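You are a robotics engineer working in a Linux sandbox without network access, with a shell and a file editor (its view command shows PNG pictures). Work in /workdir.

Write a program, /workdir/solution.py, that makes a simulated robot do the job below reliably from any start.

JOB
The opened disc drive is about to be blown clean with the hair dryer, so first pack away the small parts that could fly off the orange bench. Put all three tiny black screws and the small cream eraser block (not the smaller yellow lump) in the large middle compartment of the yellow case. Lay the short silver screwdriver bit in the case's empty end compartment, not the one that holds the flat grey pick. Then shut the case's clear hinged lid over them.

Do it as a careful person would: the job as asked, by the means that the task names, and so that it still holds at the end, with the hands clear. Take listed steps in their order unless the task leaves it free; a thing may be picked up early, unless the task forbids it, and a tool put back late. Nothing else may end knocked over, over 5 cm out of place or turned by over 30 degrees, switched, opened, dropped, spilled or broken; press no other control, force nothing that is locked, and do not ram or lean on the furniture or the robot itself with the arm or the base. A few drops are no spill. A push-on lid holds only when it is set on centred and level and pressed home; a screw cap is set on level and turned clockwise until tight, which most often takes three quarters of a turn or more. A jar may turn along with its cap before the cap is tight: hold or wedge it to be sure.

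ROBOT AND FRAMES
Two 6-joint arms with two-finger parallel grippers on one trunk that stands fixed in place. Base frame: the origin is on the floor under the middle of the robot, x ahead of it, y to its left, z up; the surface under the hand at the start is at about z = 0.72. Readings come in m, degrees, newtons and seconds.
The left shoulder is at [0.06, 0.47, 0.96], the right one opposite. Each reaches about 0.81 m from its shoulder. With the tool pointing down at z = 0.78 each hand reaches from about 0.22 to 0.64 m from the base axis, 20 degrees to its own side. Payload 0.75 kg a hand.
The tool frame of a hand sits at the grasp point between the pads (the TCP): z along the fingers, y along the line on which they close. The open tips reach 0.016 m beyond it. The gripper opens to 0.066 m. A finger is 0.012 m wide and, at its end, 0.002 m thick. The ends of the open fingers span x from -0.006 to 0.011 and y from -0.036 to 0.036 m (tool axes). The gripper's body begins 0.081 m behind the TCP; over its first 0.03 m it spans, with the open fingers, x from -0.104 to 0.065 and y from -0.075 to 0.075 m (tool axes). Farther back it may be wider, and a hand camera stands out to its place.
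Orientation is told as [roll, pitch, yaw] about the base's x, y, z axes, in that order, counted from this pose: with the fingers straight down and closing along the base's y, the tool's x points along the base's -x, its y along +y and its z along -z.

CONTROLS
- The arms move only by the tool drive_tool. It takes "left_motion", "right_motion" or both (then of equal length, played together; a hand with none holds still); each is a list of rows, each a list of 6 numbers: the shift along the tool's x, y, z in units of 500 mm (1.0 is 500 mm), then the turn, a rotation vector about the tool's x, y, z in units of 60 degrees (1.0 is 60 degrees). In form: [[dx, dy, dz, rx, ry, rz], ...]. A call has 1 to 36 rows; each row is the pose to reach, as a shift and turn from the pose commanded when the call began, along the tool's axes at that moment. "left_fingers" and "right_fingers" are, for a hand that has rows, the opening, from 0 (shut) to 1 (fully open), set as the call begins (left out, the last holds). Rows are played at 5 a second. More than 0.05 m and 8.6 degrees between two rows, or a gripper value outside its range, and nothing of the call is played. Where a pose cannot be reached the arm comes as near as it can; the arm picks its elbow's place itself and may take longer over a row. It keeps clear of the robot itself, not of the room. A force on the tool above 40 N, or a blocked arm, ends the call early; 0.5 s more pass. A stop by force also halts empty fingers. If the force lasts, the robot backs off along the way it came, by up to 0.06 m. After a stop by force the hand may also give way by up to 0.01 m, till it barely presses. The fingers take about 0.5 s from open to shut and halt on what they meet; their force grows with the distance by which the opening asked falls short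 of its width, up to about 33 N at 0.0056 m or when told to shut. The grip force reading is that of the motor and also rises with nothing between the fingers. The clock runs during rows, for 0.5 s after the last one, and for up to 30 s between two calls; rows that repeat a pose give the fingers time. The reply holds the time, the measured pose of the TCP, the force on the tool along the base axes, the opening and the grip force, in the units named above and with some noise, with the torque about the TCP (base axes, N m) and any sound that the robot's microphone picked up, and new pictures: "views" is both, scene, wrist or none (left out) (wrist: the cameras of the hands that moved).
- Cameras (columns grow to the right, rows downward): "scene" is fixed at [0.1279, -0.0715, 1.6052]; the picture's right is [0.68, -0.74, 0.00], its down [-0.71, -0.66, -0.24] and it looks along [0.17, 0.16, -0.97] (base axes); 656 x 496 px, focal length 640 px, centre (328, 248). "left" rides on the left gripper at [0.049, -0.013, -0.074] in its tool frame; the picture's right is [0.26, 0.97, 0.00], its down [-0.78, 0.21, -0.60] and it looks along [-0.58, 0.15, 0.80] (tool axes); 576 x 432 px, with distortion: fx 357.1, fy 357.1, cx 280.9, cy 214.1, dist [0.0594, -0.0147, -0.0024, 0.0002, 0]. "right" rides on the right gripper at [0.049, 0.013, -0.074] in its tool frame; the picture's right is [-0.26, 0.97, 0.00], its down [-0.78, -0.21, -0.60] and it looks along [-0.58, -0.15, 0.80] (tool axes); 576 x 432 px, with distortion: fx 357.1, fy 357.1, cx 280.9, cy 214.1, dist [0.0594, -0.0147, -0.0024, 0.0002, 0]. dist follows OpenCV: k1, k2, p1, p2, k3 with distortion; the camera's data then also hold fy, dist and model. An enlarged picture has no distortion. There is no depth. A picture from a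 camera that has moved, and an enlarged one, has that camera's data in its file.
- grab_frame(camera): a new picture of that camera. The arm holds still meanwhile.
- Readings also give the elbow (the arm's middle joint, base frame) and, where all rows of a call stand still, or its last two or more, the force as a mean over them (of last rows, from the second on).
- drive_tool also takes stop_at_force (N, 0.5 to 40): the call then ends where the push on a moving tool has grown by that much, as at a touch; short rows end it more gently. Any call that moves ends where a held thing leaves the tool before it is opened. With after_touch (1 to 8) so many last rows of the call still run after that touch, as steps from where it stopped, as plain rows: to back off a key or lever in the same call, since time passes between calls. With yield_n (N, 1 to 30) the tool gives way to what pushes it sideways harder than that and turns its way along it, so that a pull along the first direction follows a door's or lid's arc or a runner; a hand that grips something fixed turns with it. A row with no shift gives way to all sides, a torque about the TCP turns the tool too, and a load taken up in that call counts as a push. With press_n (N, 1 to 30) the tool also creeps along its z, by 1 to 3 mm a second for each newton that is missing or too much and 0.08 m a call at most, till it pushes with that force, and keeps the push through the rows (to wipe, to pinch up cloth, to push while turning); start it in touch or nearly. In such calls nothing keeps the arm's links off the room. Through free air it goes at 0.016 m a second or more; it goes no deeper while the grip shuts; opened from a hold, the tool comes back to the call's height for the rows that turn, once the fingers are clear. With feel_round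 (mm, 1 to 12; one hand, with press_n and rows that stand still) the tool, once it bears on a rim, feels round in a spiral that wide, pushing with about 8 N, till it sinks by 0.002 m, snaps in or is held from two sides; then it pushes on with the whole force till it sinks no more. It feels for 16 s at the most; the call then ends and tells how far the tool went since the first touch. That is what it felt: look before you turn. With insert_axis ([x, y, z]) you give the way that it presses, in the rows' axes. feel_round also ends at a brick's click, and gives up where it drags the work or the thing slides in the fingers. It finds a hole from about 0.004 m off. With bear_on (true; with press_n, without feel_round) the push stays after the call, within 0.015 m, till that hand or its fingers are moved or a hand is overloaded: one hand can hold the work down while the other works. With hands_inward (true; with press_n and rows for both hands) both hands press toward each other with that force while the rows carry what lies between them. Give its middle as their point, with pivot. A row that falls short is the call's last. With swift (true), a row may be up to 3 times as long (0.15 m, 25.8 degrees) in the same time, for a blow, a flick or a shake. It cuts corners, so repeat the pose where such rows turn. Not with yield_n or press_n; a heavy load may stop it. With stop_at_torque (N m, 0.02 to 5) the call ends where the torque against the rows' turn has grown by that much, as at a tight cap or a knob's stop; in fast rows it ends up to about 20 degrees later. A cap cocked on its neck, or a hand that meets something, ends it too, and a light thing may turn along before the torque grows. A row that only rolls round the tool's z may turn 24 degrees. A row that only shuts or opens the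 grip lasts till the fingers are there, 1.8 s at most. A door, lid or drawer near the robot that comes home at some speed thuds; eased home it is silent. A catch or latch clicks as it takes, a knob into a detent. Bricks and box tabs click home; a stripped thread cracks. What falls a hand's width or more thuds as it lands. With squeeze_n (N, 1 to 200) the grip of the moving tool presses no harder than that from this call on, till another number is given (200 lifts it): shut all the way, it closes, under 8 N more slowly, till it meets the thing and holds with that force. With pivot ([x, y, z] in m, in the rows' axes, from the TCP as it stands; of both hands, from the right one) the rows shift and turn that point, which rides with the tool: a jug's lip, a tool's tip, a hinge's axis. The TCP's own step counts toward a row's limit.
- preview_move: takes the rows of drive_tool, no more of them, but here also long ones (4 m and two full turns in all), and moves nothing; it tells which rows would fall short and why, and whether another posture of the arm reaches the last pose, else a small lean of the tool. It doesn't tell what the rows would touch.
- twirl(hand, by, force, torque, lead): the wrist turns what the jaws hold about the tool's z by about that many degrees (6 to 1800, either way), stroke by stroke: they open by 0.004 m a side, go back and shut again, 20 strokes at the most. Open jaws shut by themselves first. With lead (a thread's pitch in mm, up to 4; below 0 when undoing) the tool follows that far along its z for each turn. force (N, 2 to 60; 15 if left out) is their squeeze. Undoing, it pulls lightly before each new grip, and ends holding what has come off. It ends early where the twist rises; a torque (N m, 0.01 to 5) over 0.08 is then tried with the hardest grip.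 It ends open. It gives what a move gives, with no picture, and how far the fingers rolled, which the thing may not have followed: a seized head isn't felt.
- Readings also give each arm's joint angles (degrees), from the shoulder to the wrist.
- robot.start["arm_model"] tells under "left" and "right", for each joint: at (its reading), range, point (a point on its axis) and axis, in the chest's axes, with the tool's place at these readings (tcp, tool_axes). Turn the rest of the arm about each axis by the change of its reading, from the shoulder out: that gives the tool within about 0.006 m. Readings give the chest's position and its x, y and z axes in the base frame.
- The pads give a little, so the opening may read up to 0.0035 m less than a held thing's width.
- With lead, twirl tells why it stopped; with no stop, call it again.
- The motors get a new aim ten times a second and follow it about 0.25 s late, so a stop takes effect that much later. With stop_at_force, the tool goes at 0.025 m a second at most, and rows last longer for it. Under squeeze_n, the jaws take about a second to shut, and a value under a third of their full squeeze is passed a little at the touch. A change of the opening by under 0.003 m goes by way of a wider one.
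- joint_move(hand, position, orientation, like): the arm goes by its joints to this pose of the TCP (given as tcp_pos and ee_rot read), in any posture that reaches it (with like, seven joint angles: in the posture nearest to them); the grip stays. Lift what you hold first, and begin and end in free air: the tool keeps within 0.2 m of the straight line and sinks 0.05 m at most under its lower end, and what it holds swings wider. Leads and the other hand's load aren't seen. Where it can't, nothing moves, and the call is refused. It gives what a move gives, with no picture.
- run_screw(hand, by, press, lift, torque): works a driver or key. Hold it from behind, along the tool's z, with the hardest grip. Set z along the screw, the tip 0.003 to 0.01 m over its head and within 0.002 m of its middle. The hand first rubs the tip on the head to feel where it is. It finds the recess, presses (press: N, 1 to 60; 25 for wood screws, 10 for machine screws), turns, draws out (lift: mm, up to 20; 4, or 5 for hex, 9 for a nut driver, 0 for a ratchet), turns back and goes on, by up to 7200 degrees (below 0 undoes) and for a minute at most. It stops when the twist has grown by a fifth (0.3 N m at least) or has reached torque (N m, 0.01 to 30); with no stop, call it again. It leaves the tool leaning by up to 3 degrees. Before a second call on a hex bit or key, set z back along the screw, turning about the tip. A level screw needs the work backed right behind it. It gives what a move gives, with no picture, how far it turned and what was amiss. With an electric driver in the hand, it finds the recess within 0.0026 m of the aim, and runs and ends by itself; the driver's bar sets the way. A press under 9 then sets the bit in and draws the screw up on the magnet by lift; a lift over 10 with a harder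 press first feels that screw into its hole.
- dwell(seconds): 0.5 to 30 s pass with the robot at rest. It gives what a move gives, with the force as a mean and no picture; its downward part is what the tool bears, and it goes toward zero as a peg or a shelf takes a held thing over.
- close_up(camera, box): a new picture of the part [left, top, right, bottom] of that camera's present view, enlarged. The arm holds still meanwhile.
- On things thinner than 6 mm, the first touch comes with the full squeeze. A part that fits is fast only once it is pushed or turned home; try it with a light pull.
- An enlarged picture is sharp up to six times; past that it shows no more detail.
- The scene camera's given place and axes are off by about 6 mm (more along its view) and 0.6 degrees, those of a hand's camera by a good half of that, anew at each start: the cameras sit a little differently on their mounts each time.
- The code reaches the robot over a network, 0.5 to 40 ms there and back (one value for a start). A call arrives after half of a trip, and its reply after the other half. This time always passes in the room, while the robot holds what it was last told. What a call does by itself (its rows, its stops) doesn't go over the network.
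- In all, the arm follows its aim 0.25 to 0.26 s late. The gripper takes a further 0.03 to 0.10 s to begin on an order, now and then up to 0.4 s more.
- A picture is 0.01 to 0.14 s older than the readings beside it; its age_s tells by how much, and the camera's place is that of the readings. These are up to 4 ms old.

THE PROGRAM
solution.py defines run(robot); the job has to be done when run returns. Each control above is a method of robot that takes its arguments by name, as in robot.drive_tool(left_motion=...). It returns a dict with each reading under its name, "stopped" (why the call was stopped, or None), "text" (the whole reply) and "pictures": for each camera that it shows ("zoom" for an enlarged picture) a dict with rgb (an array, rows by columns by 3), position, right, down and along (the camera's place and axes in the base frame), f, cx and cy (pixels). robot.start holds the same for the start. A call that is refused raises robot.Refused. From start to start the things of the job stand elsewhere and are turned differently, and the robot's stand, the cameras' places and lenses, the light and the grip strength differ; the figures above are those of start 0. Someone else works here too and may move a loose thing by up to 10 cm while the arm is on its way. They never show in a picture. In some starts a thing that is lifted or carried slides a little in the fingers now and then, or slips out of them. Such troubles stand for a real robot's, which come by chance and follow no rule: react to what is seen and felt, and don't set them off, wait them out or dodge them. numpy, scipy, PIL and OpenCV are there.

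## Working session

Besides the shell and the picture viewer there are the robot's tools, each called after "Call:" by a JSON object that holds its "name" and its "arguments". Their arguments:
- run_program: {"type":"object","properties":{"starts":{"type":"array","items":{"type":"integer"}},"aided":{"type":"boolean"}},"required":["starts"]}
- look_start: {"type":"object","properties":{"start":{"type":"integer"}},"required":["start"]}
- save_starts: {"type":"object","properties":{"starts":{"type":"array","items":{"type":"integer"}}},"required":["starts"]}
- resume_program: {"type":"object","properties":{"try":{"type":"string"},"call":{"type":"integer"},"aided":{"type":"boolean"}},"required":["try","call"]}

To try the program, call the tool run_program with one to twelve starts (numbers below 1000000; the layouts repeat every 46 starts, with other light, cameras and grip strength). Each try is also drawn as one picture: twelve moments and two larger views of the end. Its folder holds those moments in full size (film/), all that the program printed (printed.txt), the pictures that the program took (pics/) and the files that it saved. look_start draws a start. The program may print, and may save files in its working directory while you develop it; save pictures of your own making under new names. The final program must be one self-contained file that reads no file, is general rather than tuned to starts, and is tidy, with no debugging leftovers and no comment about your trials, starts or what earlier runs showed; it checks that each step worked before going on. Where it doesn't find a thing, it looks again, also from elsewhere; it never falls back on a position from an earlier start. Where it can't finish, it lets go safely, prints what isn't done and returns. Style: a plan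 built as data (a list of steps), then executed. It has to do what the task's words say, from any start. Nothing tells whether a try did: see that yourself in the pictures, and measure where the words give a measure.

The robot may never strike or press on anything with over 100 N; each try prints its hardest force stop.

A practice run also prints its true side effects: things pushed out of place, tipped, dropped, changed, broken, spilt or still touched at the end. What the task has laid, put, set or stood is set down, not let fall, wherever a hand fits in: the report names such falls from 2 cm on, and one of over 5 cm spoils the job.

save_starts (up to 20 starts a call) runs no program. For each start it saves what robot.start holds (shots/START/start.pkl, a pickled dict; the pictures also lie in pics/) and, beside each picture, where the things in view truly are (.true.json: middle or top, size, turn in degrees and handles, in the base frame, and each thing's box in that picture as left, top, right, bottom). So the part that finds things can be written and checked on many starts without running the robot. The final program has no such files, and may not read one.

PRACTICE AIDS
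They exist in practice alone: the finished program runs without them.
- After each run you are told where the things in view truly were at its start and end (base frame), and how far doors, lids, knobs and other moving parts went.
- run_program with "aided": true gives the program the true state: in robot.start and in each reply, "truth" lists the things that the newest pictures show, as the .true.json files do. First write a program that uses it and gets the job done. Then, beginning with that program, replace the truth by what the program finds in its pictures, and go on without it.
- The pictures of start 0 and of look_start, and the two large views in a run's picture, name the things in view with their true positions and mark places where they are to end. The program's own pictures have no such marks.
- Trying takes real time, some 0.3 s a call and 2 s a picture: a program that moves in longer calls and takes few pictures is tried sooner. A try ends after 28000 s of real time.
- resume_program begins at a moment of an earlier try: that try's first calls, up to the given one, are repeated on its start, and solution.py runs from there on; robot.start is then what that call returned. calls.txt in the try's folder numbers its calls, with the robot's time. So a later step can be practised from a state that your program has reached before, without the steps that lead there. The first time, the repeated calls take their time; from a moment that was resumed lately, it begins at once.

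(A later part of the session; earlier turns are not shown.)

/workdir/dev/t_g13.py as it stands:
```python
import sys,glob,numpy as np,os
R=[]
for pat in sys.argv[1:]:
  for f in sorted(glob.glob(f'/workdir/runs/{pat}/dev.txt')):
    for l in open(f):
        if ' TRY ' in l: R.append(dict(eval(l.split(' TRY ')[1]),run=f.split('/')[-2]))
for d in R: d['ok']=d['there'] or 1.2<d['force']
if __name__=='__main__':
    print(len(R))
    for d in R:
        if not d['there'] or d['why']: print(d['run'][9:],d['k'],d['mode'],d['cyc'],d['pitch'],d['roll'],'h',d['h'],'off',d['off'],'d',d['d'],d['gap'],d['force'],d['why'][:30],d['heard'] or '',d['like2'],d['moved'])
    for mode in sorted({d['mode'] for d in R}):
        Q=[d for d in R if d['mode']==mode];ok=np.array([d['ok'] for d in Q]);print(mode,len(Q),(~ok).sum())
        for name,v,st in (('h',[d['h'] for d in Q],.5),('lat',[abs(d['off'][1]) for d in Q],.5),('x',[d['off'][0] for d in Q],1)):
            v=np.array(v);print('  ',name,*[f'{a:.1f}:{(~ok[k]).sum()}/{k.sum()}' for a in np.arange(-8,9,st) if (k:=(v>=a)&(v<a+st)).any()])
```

```bash
cd /workdir; cat parts/10_base.py parts/30_parts.py parts/40_room.py; cat dev/wrap.py
```

```text
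"""Pack the screws, the eraser and the bit into the yellow case and shut its lid.

The scene camera maps the bench. Each arm calibrates its joints and its camera
on the rim of the case, and every grasp and release is then aimed with the hand
camera. The steps of the job are listed in PLAN at the end of the file.
"""
import itertools
from collections import Counter
from contextlib import suppress
from dataclasses import dataclass, replace
from typing import Callable

import cv2
import numpy as np
from scipy import ndimage
from scipy.optimize import least_squares
from scipy.spatial.transform import Rotation

MM = 0.001
DEG = np.pi / 180
BENCH_Z = 0.72
UP = np.array([0.0, 0.0, 1.0])


class Trouble(Exception):
    """A step did not work."""


# ---------------------------------------------------------------- geometry

def pose(position=(0, 0, 0), rotation=np.eye(3)):
    position = np.asarray(position, float)
    frames = np.zeros(np.broadcast_shapes(position.shape[:-1], rotation.shape[:-2]) + (4, 4))
    frames[..., :3, :3], frames[..., :3, 3], frames[..., 3, 3] = rotation, position, 1
    return frames


def turn(axis, angle):
    """Rotation matrices about the x (0), y (1) or z (2) axis."""
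    a, b = (axis + 1) % 3, (axis + 2) % 3
    matrix = np.zeros(np.shape(angle) + (3, 3))
    matrix[..., axis, axis] = 1
    matrix[..., a, a] = matrix[..., b, b] = np.cos(angle)
    matrix[..., b, a], matrix[..., a, b] = np.sin(angle), -np.sin(angle)
    return matrix


def nudge(six):
    """The pose made of a shift and a rotation vector."""
    return pose(six[:3], cv2.Rodrigues(np.asarray(six[3:], float))[0])


def invert(frame):
    return np.linalg.inv(frame)


def carry(frame, points):
    """Points given in a frame, in the frame's parent."""
    return np.asarray(points) @ frame[:3, :3].T + frame[:3, 3]


def shifted(frame, shift):
    return pose(frame[..., :3, 3] + shift, frame[..., :3, :3])


def on_bench(xy, yaw=0.0):
    return pose([xy[0], xy[1], BENCH_Z], turn(2, yaw))


def yaw_of(frame):
    return np.arctan2(frame[1, 0], frame[0, 0])


def norm(vectors):
    return np.linalg.norm(vectors, axis=-1)


def unit(vectors):
    return vectors / norm(vectors)[..., None]


def wrap(angle, period=2 * np.pi):
    return (angle + period / 2) % period - period / 2


def square_round(centre, half):
    return centre + np.array(list(itertools.product((-half, half), (-half, half), (0,))))


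def plane_grid(half_x, half_y, step, z):
    """Points of a level plane; columns run along x and rows along y."""
    x, y = np.meshgrid(*(np.arange(-round(h / step), round(h / step) + 1) * step for h in (half_x, half_y)))
    return np.stack([x, y, np.full_like(x, z)], axis=-1)


# ---------------------------------------------------------------- the hand's shape (tool frame)

FULL_GAP = 66 * MM
# Any smaller opening is taken as an order to shut.
LEAST_GAP = 1.35 * MM
TIP = np.array([3, 0, 16]) * MM
# Sections of a finger in mm: z, least x, greatest x, inner and outer face beyond half the gap.
FINGER_SECTIONS = np.array([[16, -2.5, 8.5, 0, 1.5], [-20, -16, 18, 3, 19], [-35, -22, 24, 5, 25],
                            [-48, -27, 32, 6, 28], [-78, -18, 24, 7, 28]]) * MM
# Corners of the rail, the hand camera, the camera bracket and the wrist.
HAND_BLOCKS = np.array([[[-20, -75, -105], [24, 75, -79]], [[24, -26, -97], [65, 26, -73]],
                        [[-112, -25, -140], [-35, 25, -98]], [[-36, -36, -220], [36, 36, -105]]]) * MM


def finger_section(z):
    return [np.interp(-z, -FINGER_SECTIONS[:, 0], column) for column in FINGER_SECTIONS.T[1:]]


def finger_points(gap, side):
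    heights = TIP[2] - np.array([0, 3, 6, 9, 12, 15, 18, 23, 29, 36, 43, 51, 58, 64, 72, 80, 88]) * MM
    low, high, inner, outer = finger_section(heights)
    lines = [*itertools.product((low, high), (inner, outer)), ((low + high) / 2, outer)]
    return np.vstack([np.c_[x, side * (gap / 2 + y), heights] for x, y in lines])


def block_points(corners, spacing):
    """Points along the edges of a box."""
    axes = [np.linspace(a, b, 2 + int((b - a) / spacing)) for a, b in zip(*corners)]
    points = np.array(list(itertools.product(*axes)))
    return points[((points == corners[0]) | (points == corners[1])).sum(axis=1) >= 2]


def block_distance(points, corners):
    beyond = np.maximum(corners[0] - points, points - corners[1])
    return norm(np.maximum(beyond, 0)) + np.minimum(beyond.max(axis=-1), 0)


BODY_POINTS = np.vstack([block_points(block, 16 * MM) for block in HAND_BLOCKS])


def hand_points(gap):
    return np.vstack([finger_points(gap, 1), finger_points(gap, -1), BODY_POINTS])


def hand_distance(points, gap):
    """How far points lie from the hand; the fingers and the space between them count as one solid."""
    low, high, _, outer = finger_section(points[..., 2])
    corners = [(low, -gap / 2 - outer, FINGER_SECTIONS[-1, 0]), (high, gap / 2 + outer, TIP[2])]
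    fingers = [np.stack(np.broadcast_arrays(*corner), axis=-1) for corner in corners]
    return np.min([block_distance(points, block) for block in (fingers, *HAND_BLOCKS)], axis=0)


def tip_of(frames):
    return frames[..., :3, :3] @ TIP + frames[..., :3, 3]


def pose_for_tip(tip, rotation):
    return pose(tip - rotation @ TIP, rotation)


# ---------------------------------------------------------------- pictures

def camera_of(picture):
    axes = np.array([picture["right"], picture["down"], picture["along"]]).T
    return pose(picture["position"], Rotation.from_matrix(axes).as_matrix())


class View:
    """A picture without distortion and the place of its camera."""

    def __init__(self, picture, camera):
        self.rgb = np.asarray(picture["rgb"], np.float32)
        self.focal, self.centre = picture["f"], np.array([picture["cx"], picture["cy"]])
        self.camera = camera
        self.clear = np.ones(self.rgb.shape[:2], np.uint8)

    def project(self, points):
        local = carry(invert(self.camera), points)
        return local[..., :2] / np.maximum(local[..., 2:], MM) * self.focal + self.centre

    def rays(self, pixels):
        """Directions of pixels in the camera's own frame."""
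        flat = (np.asarray(pixels, float) - self.centre) / self.focal
        return np.concatenate([flat, np.ones_like(flat[..., :1])], axis=-1)

    def ground(self, pixels, z):
        return hit_level(self.camera, self.rays(pixels), z)

    def pixel_size(self, point):
        return carry(invert(self.camera), point)[2] / self.focal

    def sample(self, points):
        """Colours at a grid of points, and which of the points are in clear view."""
        pixels = np.clip(self.project(points), -99, 9999).astype(np.float32)
        return (cv2.remap(self.rgb, pixels, None, cv2.INTER_LINEAR, borderMode=cv2.BORDER_REPLICATE),
                cv2.remap(self.clear, pixels, None, cv2.INTER_NEAREST) > 0)

    def hide_fingers(self, tool, gap):
        for side in (1, -1):
            sections = finger_points(gap, side).reshape(5, -1, 3)
            for k in range(sections.shape[1] - 1):
                pixels = self.project(carry(tool, sections[:, k:k + 2].reshape(-1, 3)))
                cv2.fillConvexPoly(self.clear, cv2.convexHull(pixels.astype(np.int32)), 0)


def hit_level(camera, rays, z):
    """Where rays of a camera meet the level plane at height z."""
    directions = rays @ camera[:3, :3].T
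    return camera[:3, 3] + directions * (z - camera[2, 3]) / np.minimum(directions[..., 2:], -1e-3)


def zoom_box(view, points, least=0):
    """The part of a whole view that holds the points, in the view's own proportions."""
    size = np.array(view.rgb.shape[1::-1])
    pixels = np.clip(view.project(points), 0, size)
    low, high = pixels.min(axis=0), pixels.max(axis=0)
    span = size * np.clip(((high - low) / size).max(), max(least, 1 / 6), 1)
    corner = np.clip((low + high - span) / 2, 0, size - span)
    return [int(v) for v in np.r_[corner, corner + span]]


def channels(rgb, blur):
    return cv2.split(cv2.GaussianBlur(rgb, (0, 0), blur))


def is_yellow(red, green, blue):
    return (green - blue > 0.52 * (red - blue)) & (red - blue > 0.5 * red) & (red > 60) & (green < 1.1 * red)


# ---------------------------------------------------------------- the small parts

PART_HEIGHT = 7 * MM
EMPTY_END, MIDDLE = 0, 1
# The head and the shank of a screw: radius, start and end.
SCREW_SECTIONS = np.array([[2.25, 0, 1.2], [1.15, 1.2, 6.4]]) * MM


@dataclass(frozen=True)
class Kind:
    """A kind of part, with its compartment and a spot for each piece (x and y in mm, turn in degrees)."""
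    name: str
    length: float
    width: float
    compartment: int
    spots: tuple


SCREW = Kind("screw", 4.5 * MM, 4.5 * MM, MIDDLE, ((13, 18, 0), (-1, 23, 0), (13, -18, 0)))
ERASER = Kind("eraser", 26 * MM, 12 * MM, MIDDLE, ((-12, -19, 0),))
BIT = Kind("bit", 40 * MM, 7 * MM, EMPTY_END, ((-45.7, -1, 90),))


@dataclass(eq=False)
class Part:
    kind: Kind
    centre: np.ndarray
    yaw: float
    in_case: bool
    doubt: float
    upright: bool
    packed: bool = False

    def matches(self, other, leeway=4 * MM):
        return self.kind is other.kind and norm(self.centre - other.centre) < self.kind.length / 2 + leeway


class Patch:
    """The orange bench or the case's yellow floor, drawn from above out of one or more views."""

    def __init__(self, views, frame, half_x, half_y, step, in_case=False):
        self.step, self.in_case = step, in_case
        self.grid = carry(frame, plane_grid(half_x, half_y, step, PART_HEIGHT / 2 + FLOOR * in_case))
        rgb, self.clear = views[0].sample(self.grid)
        for view in views[1:]:
            more, clear = view.sample(self.grid)
            rgb[clear] = more[clear]
            self.clear |= clear
        self.red, green, blue = channels(rgb, 0.35 * MM / step)
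        weak = blue if in_case else green
        self.tint = (self.red - weak) / (self.red + weak + 50)
        # The bare bench looks paler where it gleams.
        self.bare = (self.tint > np.interp(self.red, (170, 230), (0.18, 0.1))) & (blue < 1.12 * green + 3)
        self.yellow = is_yellow(self.red, green, blue)
        # A very slanting view draws the outlines of the parts out.
        sight = views[0].camera[:3, 3] - frame[:3, 3]
        self.smear = PART_HEIGHT * max(norm(sight[:2]) / sight[2] - 0.8, 0)

    def morph(self, image, operation, size):
        cells = round(size / self.step) | 1
        return cv2.morphologyEx(image.astype(np.float32), operation, np.ones((cells, cells), np.uint8))

    def surface_tint(self, size):
        return 0.6 if self.in_case else self.morph(self.tint, cv2.MORPH_CLOSE, size)

    def bare_share(self, cells, distance):
        """How much of a ring round a blob is bare bench."""
        reach = round(distance / self.step)
        window = tuple(slice(max(index.min() - reach, 0), index.max() + reach + 1) for index in cells)
        hull = cv2.convexHull(np.c_[cells[1] - window[1].start, cells[0] - window[0].start].astype(np.int32))
        away = ndimage.distance_transform_edt(cv2.fillConvexPoly(np.ones_like(self.red[window], np.uint8), hull, 0))
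        ring = (np.rint(away) == reach) & self.clear[window]
        return self.bare[window][ring].sum() / max(ring.sum(), 1)

    def blobs(self, mask):
        """Cells and bounding rectangles of the small blobs of a mask that are wholly in view and lie apart."""
        labels, _ = ndimage.label(mask | ~self.clear, np.ones((3, 3)))
        for cells in ndimage.value_indices(labels, ignore_value=0).values():
            if (5 * MM ** 2 < len(cells[0]) * self.step ** 2 < 700 * MM ** 2 and self.clear[cells].all()
                    and (self.in_case or self.bare_share(cells, 3 * MM) > 0.75)):
                xy, length, width, yaw = bounding_rectangle(self.grid[cells])
                yield cells, xy, length + self.step, width + self.step, yaw

    def part(self, kind, cells, xy, yaw, doubt):
        clutter = 1 if self.in_case else 1 - self.bare_share(cells, 12 * MM)
        return Part(kind, np.r_[xy, self.grid[0, 0, 2]], yaw, self.in_case, doubt + clutter, kind is SCREW)

    def screws(self):
        shade = self.red / np.maximum(self.morph(self.red, cv2.MORPH_CLOSE, 10 * MM), 1)
        dark, darkest = (0.52, 0.3) if self.in_case else (0.72, 0.38)
        tinted = 0.63 if self.in_case else np.maximum(1.25 - shade, 0.63)
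        black = (shade < dark) & (self.tint < tinted * self.surface_tint(10 * MM))
        for cells, xy, length, width, yaw in self.blobs(black):
            if length < 14 * MM + self.smear and 1.8 * MM < width < 8 * MM and shade[cells].min() < darkest:
                yield self.part(SCREW, cells, xy, yaw, shade[cells].min())

    def pale_parts(self):
        surface = self.surface_tint(25 * MM)
        broad = self.morph(~self.bare, cv2.MORPH_OPEN, 24 * MM) > 0
        for share in (0.5, 0.3, 0.15) if self.in_case else (0.5,):
            for cells, xy, length, width, yaw in self.blobs((self.tint < np.maximum(share * surface, 0.08)) & ~broad):
                fill = np.sum(~self.yellow[cells] | self.in_case) * self.step ** 2 / (length * width)
                if 22 * MM < length < 35 * MM + self.smear and 10 * MM < width < 22 * MM + self.smear and fill > 0.7:
                    yield self.part(ERASER, cells, xy, yaw, abs(length / ERASER.length - 1))
                if 25 * MM < length < 47 * MM + self.smear and 2.5 * MM < width < 10 * MM + self.smear and fill > 0.35:
                    yield self.part(BIT, cells, xy, yaw, abs(length / BIT.length - 1))

    def parts(self):
        found = [*self.screws(), *self.pale_parts()]
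        return [part for k, part in enumerate(found) if not any(part.matches(other, 2 * MM) for other in found[:k])]


def parts_beside(patch, view, case, lid_angle):
    """The parts on the bench; an edge of the clear lid looks like the bit and is left out."""
    edges = view.ground(view.project(carry(lid_frame(case, lid_angle), LID_EDGES)), patch.grid[0, 0, 2])
    return [part for part in patch.parts()
            if part.doubt < 0.75 and block_distance(carry(invert(case), part.centre), CASE_CORNERS[[0, -1]]) > 0
            and not (part.kind is BIT and np.sum(norm(edges - part.centre) < 6 * MM))]


def parts_inside(view, case):
    """The parts that lie in their compartments, and screws that lie in another one."""
    parts = Patch([view], case, 57 * MM, 34 * MM, 0.25 * MM, in_case=True).parts()
    for part in parts:
        part.packed = np.searchsorted(DIVIDERS, carry(invert(case), part.centre)[0]) == part.kind.compartment
    return [part for part in parts if part.packed or part.kind is SCREW]


def screw_shape(upright, yaw):
    """Points round the head and round the shank of a screw that stands on its head or lies on its side."""
    ring = turn(2, np.arange(0, 360, 30) * DEG)[:, 0]
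    shape = np.array([np.vstack([ring * radius + UP * z for z in ends]) for radius, *ends in SCREW_SECTIONS])
    if not upright:
        shape = (shape - UP * 1.5 * MM) @ (turn(2, yaw) @ turn(1, 100 * DEG)).T
    return shape - UP * (shape[..., 2].min() + PART_HEIGHT / 2)


def fit_screw(view, screw):
    """The screw in the posture and at the place in which its outline suits a close view best, and how well.

    One that lies with its shank toward the camera looks as if it stood, so its known posture is favoured.
    """
    patch = Patch([view], on_bench(screw.centre), 14 * MM, 14 * MM, 0.125 * MM, screw.in_case)
    grey, dark = (values / np.percentile(values, 70) for values in (patch.tint, patch.red))
    black = np.clip(np.maximum(1.6 - 2 * grey, 2.4 - 6 * dark), 0, 1) * patch.clear
    half, fits = round(10 * MM / patch.step), []
    for upright, yaw in [(True, screw.yaw)] + [(False, yaw) for yaw in np.arange(0, 360, 10) * DEG]:
        outline = np.zeros((2 * half + 1, 2 * half + 1), np.float32)
        for points in view.ground(view.project(screw.centre + screw_shape(upright, yaw)), screw.centre[2]):
            cells = np.rint((points - screw.centre)[:, :2] / patch.step + half).astype(np.int32)
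            cv2.fillConvexPoly(outline, cv2.convexHull(cells), 1)
        scores = cv2.matchTemplate(black.astype(np.float32), outline, cv2.TM_CCOEFF_NORMED)
        _, score, _, (column, row) = cv2.minMaxLoc(scores)
        fits.append((replace(screw, centre=patch.grid[row + half, column + half], yaw=yaw, upright=upright), score))
    return max(fits, key=lambda fit: fit[1] + (0.02 if screw.upright else -0.1) * fit[0].upright)


# ---------------------------------------------------------------- what the hand must keep clear of

# Walls, dividers and ribs of the case.
CASE_BLOCKS = np.array([[[-66.7, -38.5, 0], [-57.1, 39, 18]], [[57.1, -38.5, 0], [66.7, 39, 18]],
                        [[-66.7, 32.9, 0], [66.7, 39, 18]], [[-66.7, -44, 0], [66.7, -34.9, 18]],
                        [[-36.5, -35, 0], [-34.5, 33, 15]], [[22.5, -35, 0], [24.5, 33, 15]],
                        [[-17, -7, 0], [-8, 28, 6]], [[0, -6, 0], [15.5, 8, 6]]]) * MM
# The plate that carries the robot's arms.
TRUNK_BLOCK = np.array([[-0.3, -0.7, 0.0], [0.18, 0.7, 0.835]])


class Room:
    """The case, its lid and a map of all else on the bench: narrow things count as low, broad ones as tall."""

    def __init__(self, case, lid_angle, patch, view):
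        self.case, self.lid_angle = case, lid_angle
        self.origin, self.step = patch.grid[0, 0, :2], patch.step
        self.low = patch.morph((patch.tint < 0.12) & patch.clear, cv2.MORPH_OPEN, 1.5 * MM).astype(np.uint8)
        for outline in (carry(case, CASE_CORNERS), carry(lid_frame(case, lid_angle), block_points(LID_BLOCK, 1))):
            self.erase(view.ground(view.project(outline), BENCH_Z))
        self.tall = patch.morph(self.low, cv2.MORPH_OPEN, 22 * MM).astype(np.uint8)
        self.measure()

    def cells(self, points):
        return np.rint((points[..., :2] - self.origin) / self.step).astype(np.int32)

    def erase(self, points):
        hull = cv2.convexHull(self.cells(points))
        cv2.fillConvexPoly(self.low, hull, 0)
        cv2.polylines(self.low, [hull], True, 0, round(7 * MM / self.step))

    def measure(self):
        self.layers = [(height, (cv2.distanceTransform(1 - mask, cv2.DIST_L2, 3)
                                 - cv2.distanceTransform(mask, cv2.DIST_L2, 3)) * self.step)
                       for height, mask in ((9 * MM, self.low), (55 * MM, self.tall))]

    def is_built_up(self, point):
        column, row = self.cells(point)
        return self.tall[row, column] > 0

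    def take_out(self, part):
        corners = np.array(list(itertools.product((-0.5, 0.5), (-0.5, 0.5), (0,))))
        self.erase(carry(on_bench(part.centre, part.yaw), corners * [part.kind.length, part.kind.width, 0]))
        self.measure()

    def clearance(self, frames, gap):
        """The free space round the hand in each of its poses; that round its body counts for less."""
        shape = hand_points(gap)
        points = shape @ np.swapaxes(frames[..., :3, :3], -1, -2) + frames[..., None, :3, 3]
        free = np.where(shape[:, 2] < -10 * MM, points[..., 2] - BENCH_Z - 3 * MM, 1.0)
        near = points[..., 2] < TRUNK_BLOCK[1, 2] + 30 * MM
        points = points[near]
        spaces = [free[near], block_distance(points, TRUNK_BLOCK) - 12 * MM]
        in_case = carry(invert(self.case), points)
        spaces += [block_distance(in_case, block) for block in CASE_BLOCKS]
        lid = lid_frame(self.case, self.lid_angle)
        spaces.append(block_distance(carry(invert(lid), points), LID_BLOCK) - 2 * MM)
        column, row = np.clip(self.cells(points), 0, np.array(self.low.shape[::-1]) - 1).T
        spaces += [np.maximum(distance[row, column], points[:, 2] - BENCH_Z - height) + MM
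                   for height, distance in self.layers]
        free[near] = np.min(spaces, axis=0)
        free *= np.where(shape[:, 2] < -70 * MM, 0.6, 1)
        # The thin lid could also reach in between the hand's points.
        edges = (carry(lid, LID_EDGES[::2]) - frames[..., None, :3, 3]) @ frames[..., :3, :3]
        return np.minimum(free.min(axis=-1), hand_distance(edges, gap).min(axis=-1) - 3 * MM)




# ================= dev wrapper
import pickle, sys, time, traceback, functools
np.set_printoptions(precision=2, suppress=True, linewidth=200)
LOG = []
TXT = open('dev.txt', 'w') if __name__ != 'devsrc' else sys.stdout
def say(*a):
    print(len(LOG) - 1, *a, file=TXT); TXT.flush()
def strip(r):
    r = dict(r); r['pictures'] = {c: {k: v for k, v in p.items() if k != 'rgb'} for c, p in r.get('pictures', {}).items()}; return r
class Recorder:
    def __init__(s, robot):
        s._r = robot; s.start = robot.start; s.Refused = robot.Refused; LOG.append(['start', {}, strip(robot.start), {}])
    def __getattr__(s, name):
        def f(**kw):
            r = getattr(s._r, name)(**kw); LOG.append([name, kw, strip(r), {}])
            ex = [l for l in r['text'].split('\n') if not l.startswith(('left_', 'right_', 'chest', 'clock', 'left joints', 'right joints', 'truth', 'taken', 'stops so far')) and 'times; it has' not in l]
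            if ex or r['stopped']: say('   !!', r['stopped'], ex)
            return r
        return f
def hook(owner, name, after):
    f = owner[name] if isinstance(owner, dict) else getattr(owner, name)
    @functools.wraps(f)
    def g(*a, **k):
        t = time.process_time(); r = f(*a, **k); g.dt = time.process_time() - t
        try: after(r, *a, **k)
        except Exception: say('hook', name, traceback.format_exc())
        return r
    if isinstance(owner, dict): owner[name] = g
    else: setattr(owner, name, g)
G = globals()
def _look(r, arm, pts, *a, **k): LOG[-1][3].update(camera=r[0].camera, tool=arm.tool_at(r[1]), gap=arm.read('finger_gap'), joints=r[1], by=sys._getframe(2).f_code.co_name, side=arm.side, points=pts, case=JOB[0].room.case if JOB and JOB[0].room else None)
hook(Arm, 'look', _look)
hook(Job, 'scene_view', lambda r, j, *a, **k: LOG[-1][3].update(camera=r.camera, by=sys._getframe(2).f_code.co_name))
JOB = []; FS = []
hook(G, 'fit_screw', lambda r, *a: FS.append(r[1]))
hook(Job, '__init__', lambda r, j, *a: JOB.append(j))
hook(Arm, 'follow', lambda r, arm, path, gap=None, learning=.4: LOG[-1][3].update(side=arm.side, path=np.array(path), aim=arm.aim, q=arm.joints(), ways=arm.ways, tip=arm.tip(), lead=arm.lead.copy(), press=not learning, err=(arm.tip() - tip_of(arm.tool_at(path[-1]))) / MM, by=sys._getframe(2).f_code.co_name + '/' + sys._getframe(3).f_code.co_name))
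def _cal(n, arm, case, shots):
    e = arm.errors; say('cal', arm.side, e[:6] / DEG, e[6:9] / MM, e[9:12] / DEG, e[12:] / MM, n, [(len(s.seen[0]), round(float(np.sqrt(np.mean(s.misses(arm, case, e) ** 2))), 2)) for s in shots]); LOG[-1][3].update(errors=e)
hook(G, 'refine_errors', _cal)
def _pp(j, p): return p.kind.name[0] + ('+' if p.packed else '?' if p.in_case else '') + '(%d,%d|%.2f)' % (*((carry(invert(j.room.case), p.centre) if p.in_case else p.centre)[:2] / MM), p.doubt)
def _sur(r, j):
    say('survey', j.room.case[:2, 3] / MM, round(yaw_of(j.room.case) / DEG, 1), 'lid', round(j.room.lid_angle / DEG), *[_pp(j, p) for p in j.parts]); LOG[-1][3].update(case=j.room.case, fix=j.scene_fix)
hook(Job, 'survey', _sur)
hook(Job, 'look_from_hand', lambda r, j, arm, f, t: say('  handlook', arm.side, t[:2] / MM, *[_pp(j, p) for p in j.parts]))
hook(Job, 'find_again', lambda r, j, arm, p: (say('  seen', p.kind.name, (r.centre - p.centre)[:2] / MM, round(wrap(r.yaw - p.yaw, np.pi) / DEG, 1), 'up' if r.upright else '', round(FS[-1], 2) if p.kind is SCREW else ''), LOG[-1][3].update(kind=p.kind.name, centre=r.centre, yaw=r.yaw)))
hook(Job, 'sight_case', lambda r, j, arm: say('  case off', (invert(j.room.case) @ r)[:3, 3] / MM, round(yaw_of(invert(j.room.case) @ r) / DEG, 1)))
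hook(Job, 'check_hold', lambda r, j, g: say('  holds', g.arm.read('finger_gap'), 'z', round((g.arm.tip()[2] - BENCH_Z) / MM)))
hook(Arm, 'feel_down', lambda r, arm, f, *a, **k: say('  touch', (arm.tip() - tip_of(f)) / MM))
def _glide(r, arm, st, pace):
    if pace < 10 * MM: c = invert(JOB[0].room.case); say('  glide', carry(c, tip_of(st[-1])) / MM, 'err', c[:3, :3] @ (arm.tip() - tip_of(st[-1])) / MM)
hook(Arm, 'glide', _glide)
hook(G, 'plan_grip', lambda g, arms, room, p, *a: say('grip', p.kind.name, p.centre[:2] / MM, g.arm.side, np.array([g.across, g.pitch, g.roll]) / DEG, 't', round(plan_grip.dt, 1)))
hook(G, 'plan_lid_push', lambda r, arms, room: say('lid', r[0].side, (invert(room.case) @ r[1][0])[:3, [0, 2]].T.ravel(), 't', round(plan_lid_push.dt, 1)))
hook(Trouble, '__init__', lambda r, t, msg: say('TROUBLE', msg))
PLAN = [Step(s.what, getattr(Job, s.action.__name__), s.arguments, s.tries) for s in PLAN]
_run = G.get('run')
def run(robot):
    try:
        (G.get('trial') or _run)(Recorder(robot))
    except Exception:
        say(traceback.format_exc()); print(traceback.format_exc()[-400:])
    finally:
        if __name__ != 'devsrc': pickle.dump(LOG, open('log.pkl', 'wb'))
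```

```bash
cd /workdir; cat dev/g14.py; cat dev/t_g14.py; cat dev/t_whole.py; cat dev/sub.py dev/end.py
```

```text
_leanings = leanings
def trial(robot):
    job = Job(robot); job.survey(); job.calibrate('left'); job.calibrate('right')
    rng = np.random.default_rng(int(abs(job.room.case[0, 3]) * 1e6))
    part = None; used = []
    def see(arm, part):
        view, _ = arm.look(square_round(part.centre, 20 * MM))
        return fit_screw(view, part)
    for n in range(90):
        if len(LOG) > 2200: break
        try:
            if part is None or n % 6 == 0:
                if n: job.survey()
                ps = sorted((p for p in job.loose(SCREW) if p.doubt < .42 and not p.in_case and not any(norm(p.centre - u) < 8 * MM for u in used)), key=lambda p: p.centre[1])
                if not ps: break
                part = ps[n // 6 % len(ps)]
            job.tried = job.tried[-1:] if rng.random() < .5 else []
            mode = str(rng.choice(['float', 'rest', 'press'])); want = rng.choice([10, 15, 15, 20, 20, 20, 25, 30, 40, -15]) * DEG
            def lean(yaws):
                y, p, r, c = _leanings(yaws)
                return y, p, r, c + (((p - want) / (3 * DEG)) ** 2 if mode != 'float' and sys._getframe(1).f_code.co_name == 'plan_grip' else 0)
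            G['leanings'] = lean
            try: grip = job.approach(part, SCREW.spots[0])
            except Trouble: job.missed.append(part); raise
            finally: G['leanings'] = _leanings
            arm = grip.arm; part = grip.part
            if not part.upright: used.append(part.centre); part = None; continue
            if mode == 'float' and abs(grip.pitch) > 17 * DEG: mode = 'rest'
            job.straddle(grip)
            floor = tip_of(grip.holding())[2] - grip.height
            R = grip.rotation; hx = unit(R[:, 0] * [1, 1, 0]); hy = unit(R[:, 1] * [1, 1, 0])
            last = None
            for cyc in range(11):
                lat = rng.uniform(-1.6, 1.6) * MM
                if mode == 'float':
                    arm.move([shifted(grip.holding(), hy * lat + UP * (rng.uniform(1.6, 2.1) * MM - grip.height))], 3 * MM, np.array([1.5, 1.5, 0.7]) * MM)
                else:
                    t = shifted(grip.touching(), hy * lat - hx * np.sign(R[2, 0]) * rng.uniform(-.5, 2.5) * MM)
                    arm.move([shifted(t, UP * 3.5 * MM)], 3 * MM, np.array([1.5, 1.5, 2.5]) * MM)
                    arm.feel_down(t, 6 * MM, 2.5 * MM)
                s2, like = see(arm, grip.part)
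                there = like > .6 and abs((s2.centre - arm.tip()) @ hy) < 6.5 * MM
                if last: say('TRY', repr(dict(last, there=bool(there and s2.upright), like2=round(like, 2), moved=(np.array([hx, hy]) @ (s2.centre - grip.part.centre) / MM).round(1).tolist())))
                if not there: part = None; break
                part = s2
                if cyc == 10 or not s2.upright: part = replace(part, upright=True); break
                k = len(LOG) - 1; t0 = arm.tip(); why = ''
                try: arm.set_fingers(LEAST_GAP, 4, mode == 'press', squeeze_n=200)
                except Trouble as t: why = str(t)[-90:]
                t1 = arm.tip()
                last = dict(k=k, mode=mode, cyc=cyc, side=arm.side, pitch=round(grip.pitch / DEG), roll=round(grip.roll / DEG), h=round(float(t0[2] - floor) / MM, 2), surface=round(float(grip.surface) / MM, 1),
                            off=(np.array([hx, hy]) @ (s2.centre - t0) / MM).round(2).tolist(), d=(np.array([hx, hy, UP]) @ (t1 - t0) / MM).round(2).tolist(), like=round(like, 2),
                            gap=round(arm.read('finger_gap') / MM, 1), force=arm.read('finger_force'), why=why, heard=job.link.readings.get('heard'), after=None)
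                if last['gap'] > 2.4 and last['force'] > 1.2:
                    arm.look(square_round(part.centre, 25 * MM)); here = arm.tool()
                    try:
                        arm.glide([backed_off(here, 5 * MM)], 6 * MM); last['after'] = (round(arm.read('finger_gap') / MM, 1), arm.read('finger_force'), round(float(arm.tip()[2] - t1[2]) / MM, 1)); arm.glide([here], 3 * MM)
                    except Trouble as t: last['after'] = (0, 0, 0)
                grip = replace(grip, part=replace(grip.part, centre=s2.centre + hy * ((arm.tip() - s2.centre) @ hy)))
                arm.set_fingers(grip.width + GRASP_ROOM, 2, True, squeeze_n=200)
            arm.glide([backed_off(grip.holding(), HOVER)], 10 * MM)
        except Trouble:
            part = None
import sys;sys.path.insert(0,'/workdir/dev')
from t_g13 import *
for d in R:
    d['ok']=d['ok'] or (d['like2']>.75 and abs(d['moved'][1])<1 and abs(d['moved'][0])<1.6 and d['gap']>1.85)
    d['head']=d['gap']>2.4 and d['force']>1.2;d['x']=d['off'][0]*(1 if d['pitch']>=0 else -1)
    if not d['ok'] or (d['after'] and d['after'][1]<1): print(d['run'][9:],d['k'],d['mode'],d['cyc'],d['side'][0],d['pitch'],d['roll'],'h',d['h'],'off',d['off'],'d',d['d'],d['gap'],d['force'],d['after'],d['why'][:10],d['heard'] or '',d['like2'],d['moved'])
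for mode in sorted({d['mode'] for d in R}):
    Q=[d for d in R if d['mode']==mode];ok=np.array([d['ok'] for d in Q]);hd=np.array([d['head'] for d in Q]);print(mode,len(Q),(~ok).sum(),'dy',np.std([d['d'][1] for d in Q]).round(2),'dz',np.percentile([d['d'][2] for d in Q],[5,50,95]),'stops',sum('40 N' in d['why'] for d in Q),sum('held' in d['why'] for d in Q),'jam',sum(d['force']>12 and d['gap']<1.5 for d in Q))
    for name,v,st in (('h',[d['h'] for d in Q],.5),('lat',[abs(d['off'][1]) for d in Q],.5),('x',[d['x'] for d in Q],1),('pitch',[d['pitch'] for d in Q],5)):
        v=np.array(v);print('  ',name,*[f'{a:g}:{(~ok[k]).sum()},h{hd[k].sum()}/{k.sum()}' for a in np.arange(-50,50,st) if (k:=(v>=a)&(v<a+st)).any()])
"""all grasps on screws in whole runs"""
import sys;sys.path.insert(0,'/workdir/dev')
from replay import *
import re
np.set_printoptions(precision=1,suppress=True,linewidth=200)
m=module()
def table(pats):
  R=[]
  for run in sorted(sum((glob.glob('/workdir/runs/'+a) for a in pats),[])):
    if not os.path.exists(run+'/log.pkl'): continue
    L=load(run);T=open(run+'/dev.txt').read().split('\n');kind=None
    for n,l in enumerate(T):
        w=l.split()
        if len(w)<2: continue
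        if w[1]=='grip': kind=w[2];side='left' if 'left' in l else 'right';ang=[float(a) for a in re.findall(r'\[(.*?)\]',l)[1].split()]
        if w[1]=='seen': up=' up ' in l;c=L[int(w[0])][3]['centre'];si=int(w[0])
        if w[1]=='touch' and kind=='screw':
            kind=None;i=int(w[0]);k=next((k for k in range(i+1,min(i+12,len(L))) if 'squeeze_n' in L[k][1]),None)
            if k is None: continue
            e=next(j for j in range(k+1,len(L)+1) if j==len(L) or side+'_fingers' not in L[j][1] or L[j][3].get('by'))
            P=lambda j:np.array(L[j-(L[j][0]!='drive_tool')][2][side+'_tcp_pos'])*1e3
            seq=[(round(L[j][2][side+'_finger_gap']*1e3,1),round(L[j][2][side+'_finger_force'])) for j in range(k,e) if 'squeeze_n' in L[j][1]]
            nxt=next((t for t in T[n+1:] if 'holds' in t or 'TROUBLE' in t or 'TRY' in t),'')
            ok='holds' in nxt or "'ok': True" in nxt;moved=None
            if not ok:
                sv=next((t for t in T[n+1:] if ' survey ' in t),'')
                ps=[np.array([float(a),float(b)]) for a,b in re.findall(r' s\((-?\d+),(-?\d+)\|',sv)]
                before=next((t for t in T[n::-1] if ' survey ' in t),'')
                qs=[np.array([float(a),float(b)]) for a,b in re.findall(r' s\((-?\d+),(-?\d+)\|',before)]
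                qs=[q for q in qs if m.norm(q-c[:2]*1e3)>6]
                moved=min([p-c[:2]*1e3 for p in ps if all(m.norm(p-q)>3 for q in qs)]+[np.array([999,0])],key=m.norm)
            Rm=L[si][3]['tool'][:3,:3]
            tip=next(L[j][3]['tip'] for j in range(k-1,0,-1) if 'tip' in L[j][3]);hx=m.unit(Rm[:,0]*[1,1,0]);hy=np.cross(hx,m.UP)
            d=(c-tip)*1e3
            if moved is not None: moved=np.array([moved@hx[:2],moved@hy[:2]]).round()
            R.append(dict(run=os.path.basename(run).replace('_start','/'),k=k,side=side[0],up=up,pitch=ang[1],roll=ang[2],n=k-1-i,rise=round(P(k-1)[2]-P(i)[2],1),rise1=round(P(k)[2]-P(i)[2],1),z=round((tip[2]-.72)*1e3,1),press=round(L[i][3]['err'][2],1),sunk=round(P(i-1)[2]-P(i)[2],1),off=np.array([d@hx,d@hy]),seq=seq,ok=ok,moved=moved,hx=hx[:2].round(1),reach=round(m.norm(c[:2]-[.06,.47*(1 if side=='left' else -1)])*1e3)))
  return R
if __name__=='__main__':
    R=table(sys.argv[1:]);print(len(R),sum(r['up'] for r in R))
    for r in R:
        if not r['ok']: print(*[f'{k}={v}' if k not in('run','side') else v for k,v in r.items() if k!='ok'])
    U=[r for r in R if r['up'] and abs(r['pitch'])<=15]
    for c in ('rise','rise1','z'):
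        Z=np.array([(r[c],r['ok']) for r in U]);print(c,[f'{a:.1f}:{int((Z[k,1]<.5).sum())}/{int(k.sum())}' for a in np.arange(-2,9,.5) if (k:=(Z[:,0]>=a)&(Z[:,0]<a+.5)).any()])
def sub(p,a,b,n=1):
    p='/workdir/'+(p if '/' in p else __import__('glob').glob(f'/workdir/parts/{p}*')[0][9:]);s=open(p).read()
    assert s.count(a)>=1,(p,a)
    assert n==0 or s.count(a)==n,(p,a,s.count(a))
    open(p,'w').write(s.replace(a,b))
"""end.py glob [cols]: the case in the last two surveys (before and after the lid)"""
import sys;sys.path.insert(0,'/workdir/dev')
from replay import *
from surveys import surveys
from mont import mont
m=module();ims=[]
for run in sorted(glob.glob('/workdir/runs/'+sys.argv[1])):
    V=[(i,case,views[1]) for i,case,views,by in surveys(m,run)]
    for i,case,v in (V[-2:] if os.environ.get('BOTH') else V[-2:-1]):
        im=np.ascontiguousarray(v.sample(m.carry(case,m.plane_grid(.072,.045,.0004,.0065)))[0][::-1,:,::-1].astype(np.uint8))
        cv2.putText(im,f'{os.path.basename(run)} {i}',(3,12),0,.45,(255,255,255));ims.append(im)
mont(ims,'/workdir/view/a.png',int(sys.argv[2]) if sys.argv[2:] else 4,1);print(len(ims))
```

```bash
cd /workdir; cat dev/t_g13.py | head -20; python dev/t_g14.py '049*' 2>&1 | cut -c1-230 | tail -45
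```

```text
import sys,glob,numpy as np,os
R=[]
for pat in sys.argv[1:]:
  for f in sorted(glob.glob(f'/workdir/runs/{pat}/dev.txt')):
    for l in open(f):
        if ' TRY ' in l: R.append(dict(eval(l.split(' TRY ')[1]),run=f.split('/')[-2]))
for d in R: d['ok']=d['there'] or 1.2<d['force']
if __name__=='__main__':
    print(len(R))
    for d in R:
        if not d['there'] or d['why']: print(d['run'][9:],d['k'],d['mode'],d['cyc'],d['pitch'],d['roll'],'h',d['h'],'off',d['off'],'d',d['d'],d['gap'],d['force'],d['why'][:30],d['heard'] or '',d['like2'],d['moved'])
    for mode in sorted({d['mode'] for d in R}):
        Q=[d for d in R if d['mode']==mode];ok=np.array([d['ok'] for d in Q]);print(mode,len(Q),(~ok).sum())
        for name,v,st in (('h',[d['h'] for d in Q],.5),('lat',[abs(d['off'][1]) for d in Q],.5),('x',[d['off'][0] for d in Q],1)):
            v=np.array(v);print('  ',name,*[f'{a:.1f}:{(~ok[k]).sum()}/{k.sum()}' for a in np.arange(-8,9,st) if (k:=(v>=a)&(v<a+st)).any()])
124 77 press 3 r 20 0 h 1.23 off [-1.4, 0.54] d [-0.1, 1.86, -0.07] 2.7 2.1 (2.2, 0.1, 5.0)   0.65 [-2.0, 4.0]
124 86 press 4 r 20 0 h 1.35 off [-1.24, 3.58] d [-0.0, 1.21, -0.19] 2.5 3.1 (1.0, 0.6, 4.7)   0.91 [3.9, 0.2]
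124 201 press 3 r 15 0 h 0.88 off [-2.18, 2.84] d [-0.7, 2.09, 0.12] 3.0 2.1 (2.0, 0.0, 6.0)   0.0 [4.2, 0.3]
124 299 press 8 l 30 0 h 1.67 off [-0.62, -0.99] d [0.04, 0.91, 0.01] 3.0 2.5 (2.0, 0.1, 5.5)   0.94 [-1.2, 1.3]
124 509 rest 2 l 15 0 h 0.93 off [-1.23, 3.4] d [-0.41, -0.63, 0.36] 2.5 1.3 (0, 0, 0)   0.94 [-3.1, 0.2]
124 621 rest 5 l 40 0 h 1.75 off [-0.46, -0.58] d [0.15, 1.03, 1.08] 2.0 0.1 None   0.18 [-4.1, -3.1]
139 74 press 3 r 40 0 h 3.71 off [0.1, -0.57] d [-0.84, 0.81, -1.07] 0.7 0.2 None   0.78 [4.9, -2.8]
139 325 press 8 r 20 -5 h 2.34 off [-3.24, -1.11] d [1.37, -0.24, 0.15] 1.7 1.2 None   0.53 [4.4, -1.3]
139 459 press 1 r 25 5 h 2.82 off [2.66, -3.35] d [0.99, 0.51, 0.81] 1.7 0.0 None   0.33 [3.8, 3.9]
139 535 press 4 r 20 -10 h 8.01 off [-2.08, -1.66] d [-0.68, -0.56, -1.44] 0.7 0.0 None   0.77 [-0.4, -4.2]
142 105 press 7 r 15 0 h 1.21 off [0.77, -0.04] d [0.09, -1.42, 0.1] 2.6 1.4 (1.8, 0.1, 4.7)   0.89 [1.8, -0.2]
142 120 press 9 r 15 0 h 1.23 off [-1.72, -0.05] d [-0.65, -1.12, -0.01] 2.6 1.7 (2.2, 0.1, 5.3)   0.8 [-0.3, -0.4]
142 230 rest 5 r 25 0 h 1.73 off [0.38, 1.78] d [0.98, 2.68, -0.12] 3.0 2.6 (2.1, 0.0, 3.5)   0.95 [0.4, 0.4]
142 282 rest 0 r 40 0 h 1.62 off [-2.39, -2.09] d [0.97, 1.07, 0.68] 1.0 0.1 None   0.16 [-3.0, -3.0]
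142 371 rest 9 l 40 0 h 1.42 off [1.03, 2.84] d [0.07, -0.43, 0.16] 0.5 0.0 None   0.6 [4.0, 1.2]
142 448 float 3 l 0 0 h 3.05 off [-0.25, -1.22] d [0.46, 0.2, -0.2] 11.7 5.5 (2.2, 0.1, 2.6)   0.82 [0.9, 0.4]
143 142 float 1 l -5 0 h 0.34 off [-0.88, 1.53] d [-0.56, -0.62, 0.17] 1.9 0.1 None ow 4 (left  0.34 [0.0, -5.7]
144 61 float 0 r 0 0 h 0.62 off [-1.2, 0.87] d [-0.22, 0.39, 0.09] 1.1 0.1 None   0.14 [-1.1, -5.3]
144 95 press 0 r 25 0 h 1.61 off [0.04, 1.39] d [1.96, -1.72, -0.26] 3.3 2.4 (2.3, 0.0, 4.6)   0.37 [4.9, 0.5]
144 558 press 7 l 40 0 h 1.39 off [-1.27, -0.27] d [0.76, 0.4, 0.21] 3.3 2.7 (2.3, 0.0, 2.1)   0.9 [-0.5, -0.1]
144 567 press 8 l 40 0 h 1.63 off [-1.86, -0.16] d [0.85, 1.62, -0.17] 3.2 3.4 (2.3, 0.0, 2.4)   0.86 [-2.2, -0.1]
144 757 press 0 l 25 0 h 1.17 off [-2.34, -0.73] d [0.95, 0.8, 0.13] 2.5 1.0 None   0.72 [4.0, 0.5]
149 65 press 1 r 30 0 h 1.27 off [2.79, 1.68] d [1.36, 0.92, 0.14] 1.6 0.9 None   0.35 [3.3, -2.2]
149 192 press 4 r 20 0 h 1.3 off [-0.21, 1.59] d [-0.42, -0.19, -0.07] 2.5 1.7 (1.9, 0.1, 5.8)   0.9 [0.1, 3.6]
float 37 2 dy 0.5 dz [-0.532  0.19   1.592] stops 0 2 jam 1
   h 0:1,h0/1 0.5:1,h1/2 1:0,h1/5 1.5:0,h0/9 2:0,h0/9 2.5:0,h0/8 3:0,h1/2 3.5:0,h0/1
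   lat 0:0,h1/13 0.5:1,h1/9 1:0,h1/6 1.5:1,h0/5 2:0,h0/2 2.5:0,h0/1 3.5:0,h0/1
   x -3:0,h0/3 -2:1,h0/16 -1:0,h3/8 0:1,h0/8 1:0,h0/1 2:0,h0/1
   pitch -15:0,h0/10 -10:0,h2/10 -5:1,h0/12 0:1,h1/5
press 106 6 dy 1.07 dz [-1.195  -0.07    0.2725] stops 2 4 jam 1
   h 0.5:0,h1/9 1:2,h8/42 1.5:0,h6/24 2:1,h0/12 2.5:1,h1/11 3:0,h0/1 3.5:1,h0/3 5:0,h0/1 5.5:0,h0/2 8:1,h0/1
   lat 0:0,h4/27 0.5:2,h4/30 1:1,h4/21 1.5:2,h2/15 2:0,h0/6 2.5:0,h1/3 3:1,h0/2 3.5:0,h1/2
   x -5:0,h0/1 -4:1,h1/3 -3:2,h3/14 -2:0,h7/30 -1:0,h3/26 0:1,h2/22 1:0,h0/6 2:2,h0/4
   pitch 10:0,h0/8 15:0,h5/24 20:2,h4/42 25:2,h1/4 30:1,h4/12 40:1,h2/16
rest 88 3 dy 0.73 dz [-0.313   0.195   1.1955] stops 2 1 jam 0
   h 0.5:0,h4/12 1:1,h4/25 1.5:2,h3/25 2:0,h0/19 2.5:0,h0/1 3:0,h0/1 3.5:0,h0/1 4.5:0,h0/2 5:0,h0/1 5.5:0,h0/1
   lat 0:0,h3/23 0.5:1,h3/23 1:0,h3/21 1.5:0,h1/9 2:1,h0/8 2.5:1,h0/3 3:0,h1/1
   x -5:0,h1/1 -4:0,h4/9 -3:1,h1/16 -2:0,h3/16 -1:1,h1/17 0:0,h1/24 1:1,h0/5
   pitch -15:0,h4/10 15:0,h1/10 20:0,h0/21 25:0,h1/10 35:0,h2/20 40:3,h3/17
```

```bash
cd /workdir; grep -n "squeeze_n" dev/g*.py dev/e*.py dev/x*.py | grep -v good_dev | cut -c1-220; cat dev/g13.py | sed -n 18,60p
```

```text
dev/g1.py:32:                arm.set_fingers(g * MM, 6 if g < 1 else 2, squeeze_n=f); res.append((round(arm.read('finger_gap') / MM, 1), arm.read('finger_force')))
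dev/g1.py:37:            arm.set_fingers(gap, 3, squeeze_n=200)
dev/g10.py:25:                if mode: arm.set_fingers(5.5 * MM, 3, False, squeeze_n=200)
dev/g10.py:28:                    arm.set_fingers(0, 4, True, squeeze_n=14)
dev/g10.py:35:            arm.set_fingers(grip.width + GRASP_ROOM, 2, True, squeeze_n=200)
dev/g11.py:37:            arm.set_fingers(grip.width + GRASP_ROOM, 2, True, squeeze_n=200)
dev/g12.py:12:        both(45, 1, squeeze_n=200)
dev/g12.py:13:        D.append((n % 8, g, both(g, 2), both(1.35, rows, step, squeeze_n=sq), both(None, 1)))
dev/g13.py:49:                try: arm.set_fingers(LEAST_GAP, 3, mode == 'press', squeeze_n=200)
dev/g13.py:57:                arm.set_fingers(grip.width + GRASP_ROOM, 2, True, squeeze_n=200)
dev/g14.py:49:                try: arm.set_fingers(LEAST_GAP, 4, mode == 'press', squeeze_n=200)
dev/g14.py:61:                arm.set_fingers(grip.width + GRASP_ROOM, 2, True, squeeze_n=200)
dev/g2.py:43:                arm.set_fingers(g * MM, 6, squeeze_n=f); res.append((round(arm.read('finger_gap') / MM, 1), arm.read('finger_force')))
dev/g2.py:49:            arm.set_fingers(gap, 3, squeeze_n=200)
dev/g4.py:20:                        arm.set_fingers(1.4 * MM, 3, pr or bool(res), squeeze_n=200); res.append(rd())
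dev/g4.py:22:                if way in 'ST': arm.set_fingers(dict(S=2.2, T=1.5)[way] * MM, 3, True, squeeze_n=200); res.append(rd())
dev/g4.py:23:                if way in 'QRCUV': arm.set_fingers(0, 4, pr or bool(res), squeeze_n=dict(Q=6, R=14, C=5, U=14, V=9)[way]); res.append(rd())
dev/g4.py:27:                arm.set_fingers(grip.width + GRASP_ROOM, 2, True, squeeze_n=200)
dev/g5.py:25:                    arm.set_fingers(g * MM, 3 if g else 5, bool(res), squeeze_n=s); res.append(rd())
dev/g5.py:29:                arm.set_fingers(grip.width + GRASP_ROOM, 2, True, squeeze_n=200)
dev/g6.py:25:            try: arm.set_fingers(0, 6, False, squeeze_n=14)
dev/g6.py:29:            arm.set_fingers(grip.width + GRASP_ROOM, 2, True, squeeze_n=200)
dev/g7.py:8:                arm.set_fingers(25 * MM, 1, True, squeeze_n=sq); arm.set_fingers(g * MM, 4, True); arm.set_fingers(1.4 * MM, 6, True, squeeze_n=sq)
dev/g8.py:23:                if arm.nip(not part.upright): arm.set_fingers(0, 4, True, squeeze_n=14)
dev/g8.py:29:            arm.set_fingers(grip.width + GRASP_ROOM, 2, True, squeeze_n=200)
dev/g9.py:10:                both(66, 3, squeeze_n=200); a = both(15.5, 4)
dev/g9.py:12:                r = both(least, 3, squeeze_n=200)
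            job.tried = job.tried[-1:] if rng.random() < .5 else []
            mode = 'press' if rng.random() < .4 else 'float'
            def lean(yaws):
                y, p, r, c = _leanings(yaws)
                return y, p, r, c + (((p - 20 * DEG) / (3 * DEG)) ** 2 if mode == 'press' and sys._getframe(1).f_code.co_name == 'plan_grip' else 0)
            G['leanings'] = lean
            try: grip = job.approach(part, SCREW.spots[0])
            except Trouble: job.missed.append(part); raise
            finally: G['leanings'] = _leanings
            arm = grip.arm; part = grip.part
            if not part.upright: used.append(part.centre); part = None; continue
            if abs(grip.pitch - 20 * DEG) > 6 * DEG: mode = 'float'
            job.straddle(grip)
            floor = tip_of(grip.holding())[2] - grip.height
            R = grip.rotation; hx = unit(R[:, 0] * [1, 1, 0]); hy = unit(R[:, 1] * [1, 1, 0])
            last = None
            for cyc in range(9):
                lat = rng.uniform(-3.2, 3.2) * MM
                if mode == 'float':
                    arm.move([shifted(grip.holding(), hy * lat + UP * rng.uniform(-1.1, 1.3) * MM)], 3 * MM, np.array([1.5, 1.5, 1.0]) * MM)
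                else:
                    t = shifted(grip.touching(), hy * lat - hx * np.sign(R[2, 0]) * rng.uniform(1.5, 4) * MM)
                    arm.move([shifted(t, UP * 4 * MM)], 3 * MM, np.array([1.5, 1.5, 2.5]) * MM)
                    arm.feel_down(t, 6 * MM, 2.5 * MM)
                s2, like = see(arm, grip.part)
                there = like > .6 and s2.upright and abs((s2.centre - arm.tip()) @ hy) < 6.5 * MM
                if last: say('TRY', repr(dict(last, there=bool(there), like2=round(like, 2), moved=(np.array([hx, hy]) @ (s2.centre - grip.part.centre) / MM).round(1).tolist())))
                if not there: part = None; break
                part = s2
                if cyc == 8: break
                k = len(LOG) - 1; t0 = arm.tip(); why = ''
                try: arm.set_fingers(LEAST_GAP, 3, mode == 'press', squeeze_n=200)
                except Trouble as t: why = str(t)[-90:]
                t1 = arm.tip()
                last = dict(k=k, mode=mode, cyc=cyc, side=arm.side, pitch=round(grip.pitch / DEG), roll=round(grip.roll / DEG), h=round(float(t0[2] - floor) / MM, 2), surface=round(float(grip.surface) / MM, 1),
                            off=(np.array([hx, hy]) @ (s2.centre - t0) / MM).round(2).tolist(), d=(np.array([hx, hy, UP]) @ (t1 - t0) / MM).round(2).tolist(), like=round(like, 2),
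                            gap=round(arm.read('finger_gap') / MM, 1), force=arm.read('finger_force'), why=why, heard=job.link.readings.get('heard'))
                if last['force'] < 1.2 or last['force'] > 8: arm.look(square_round(part.centre, 25 * MM))
                grip = replace(grip, part=replace(grip.part, centre=grip.part.centre + hy * ((t1 - grip.part.centre) @ hy)))
                arm.set_fingers(grip.width + GRASP_ROOM, 2, True, squeeze_n=200)
            arm.glide([backed_off(grip.holding(), HOVER)], 10 * MM)
        except Trouble:
            part = None
```

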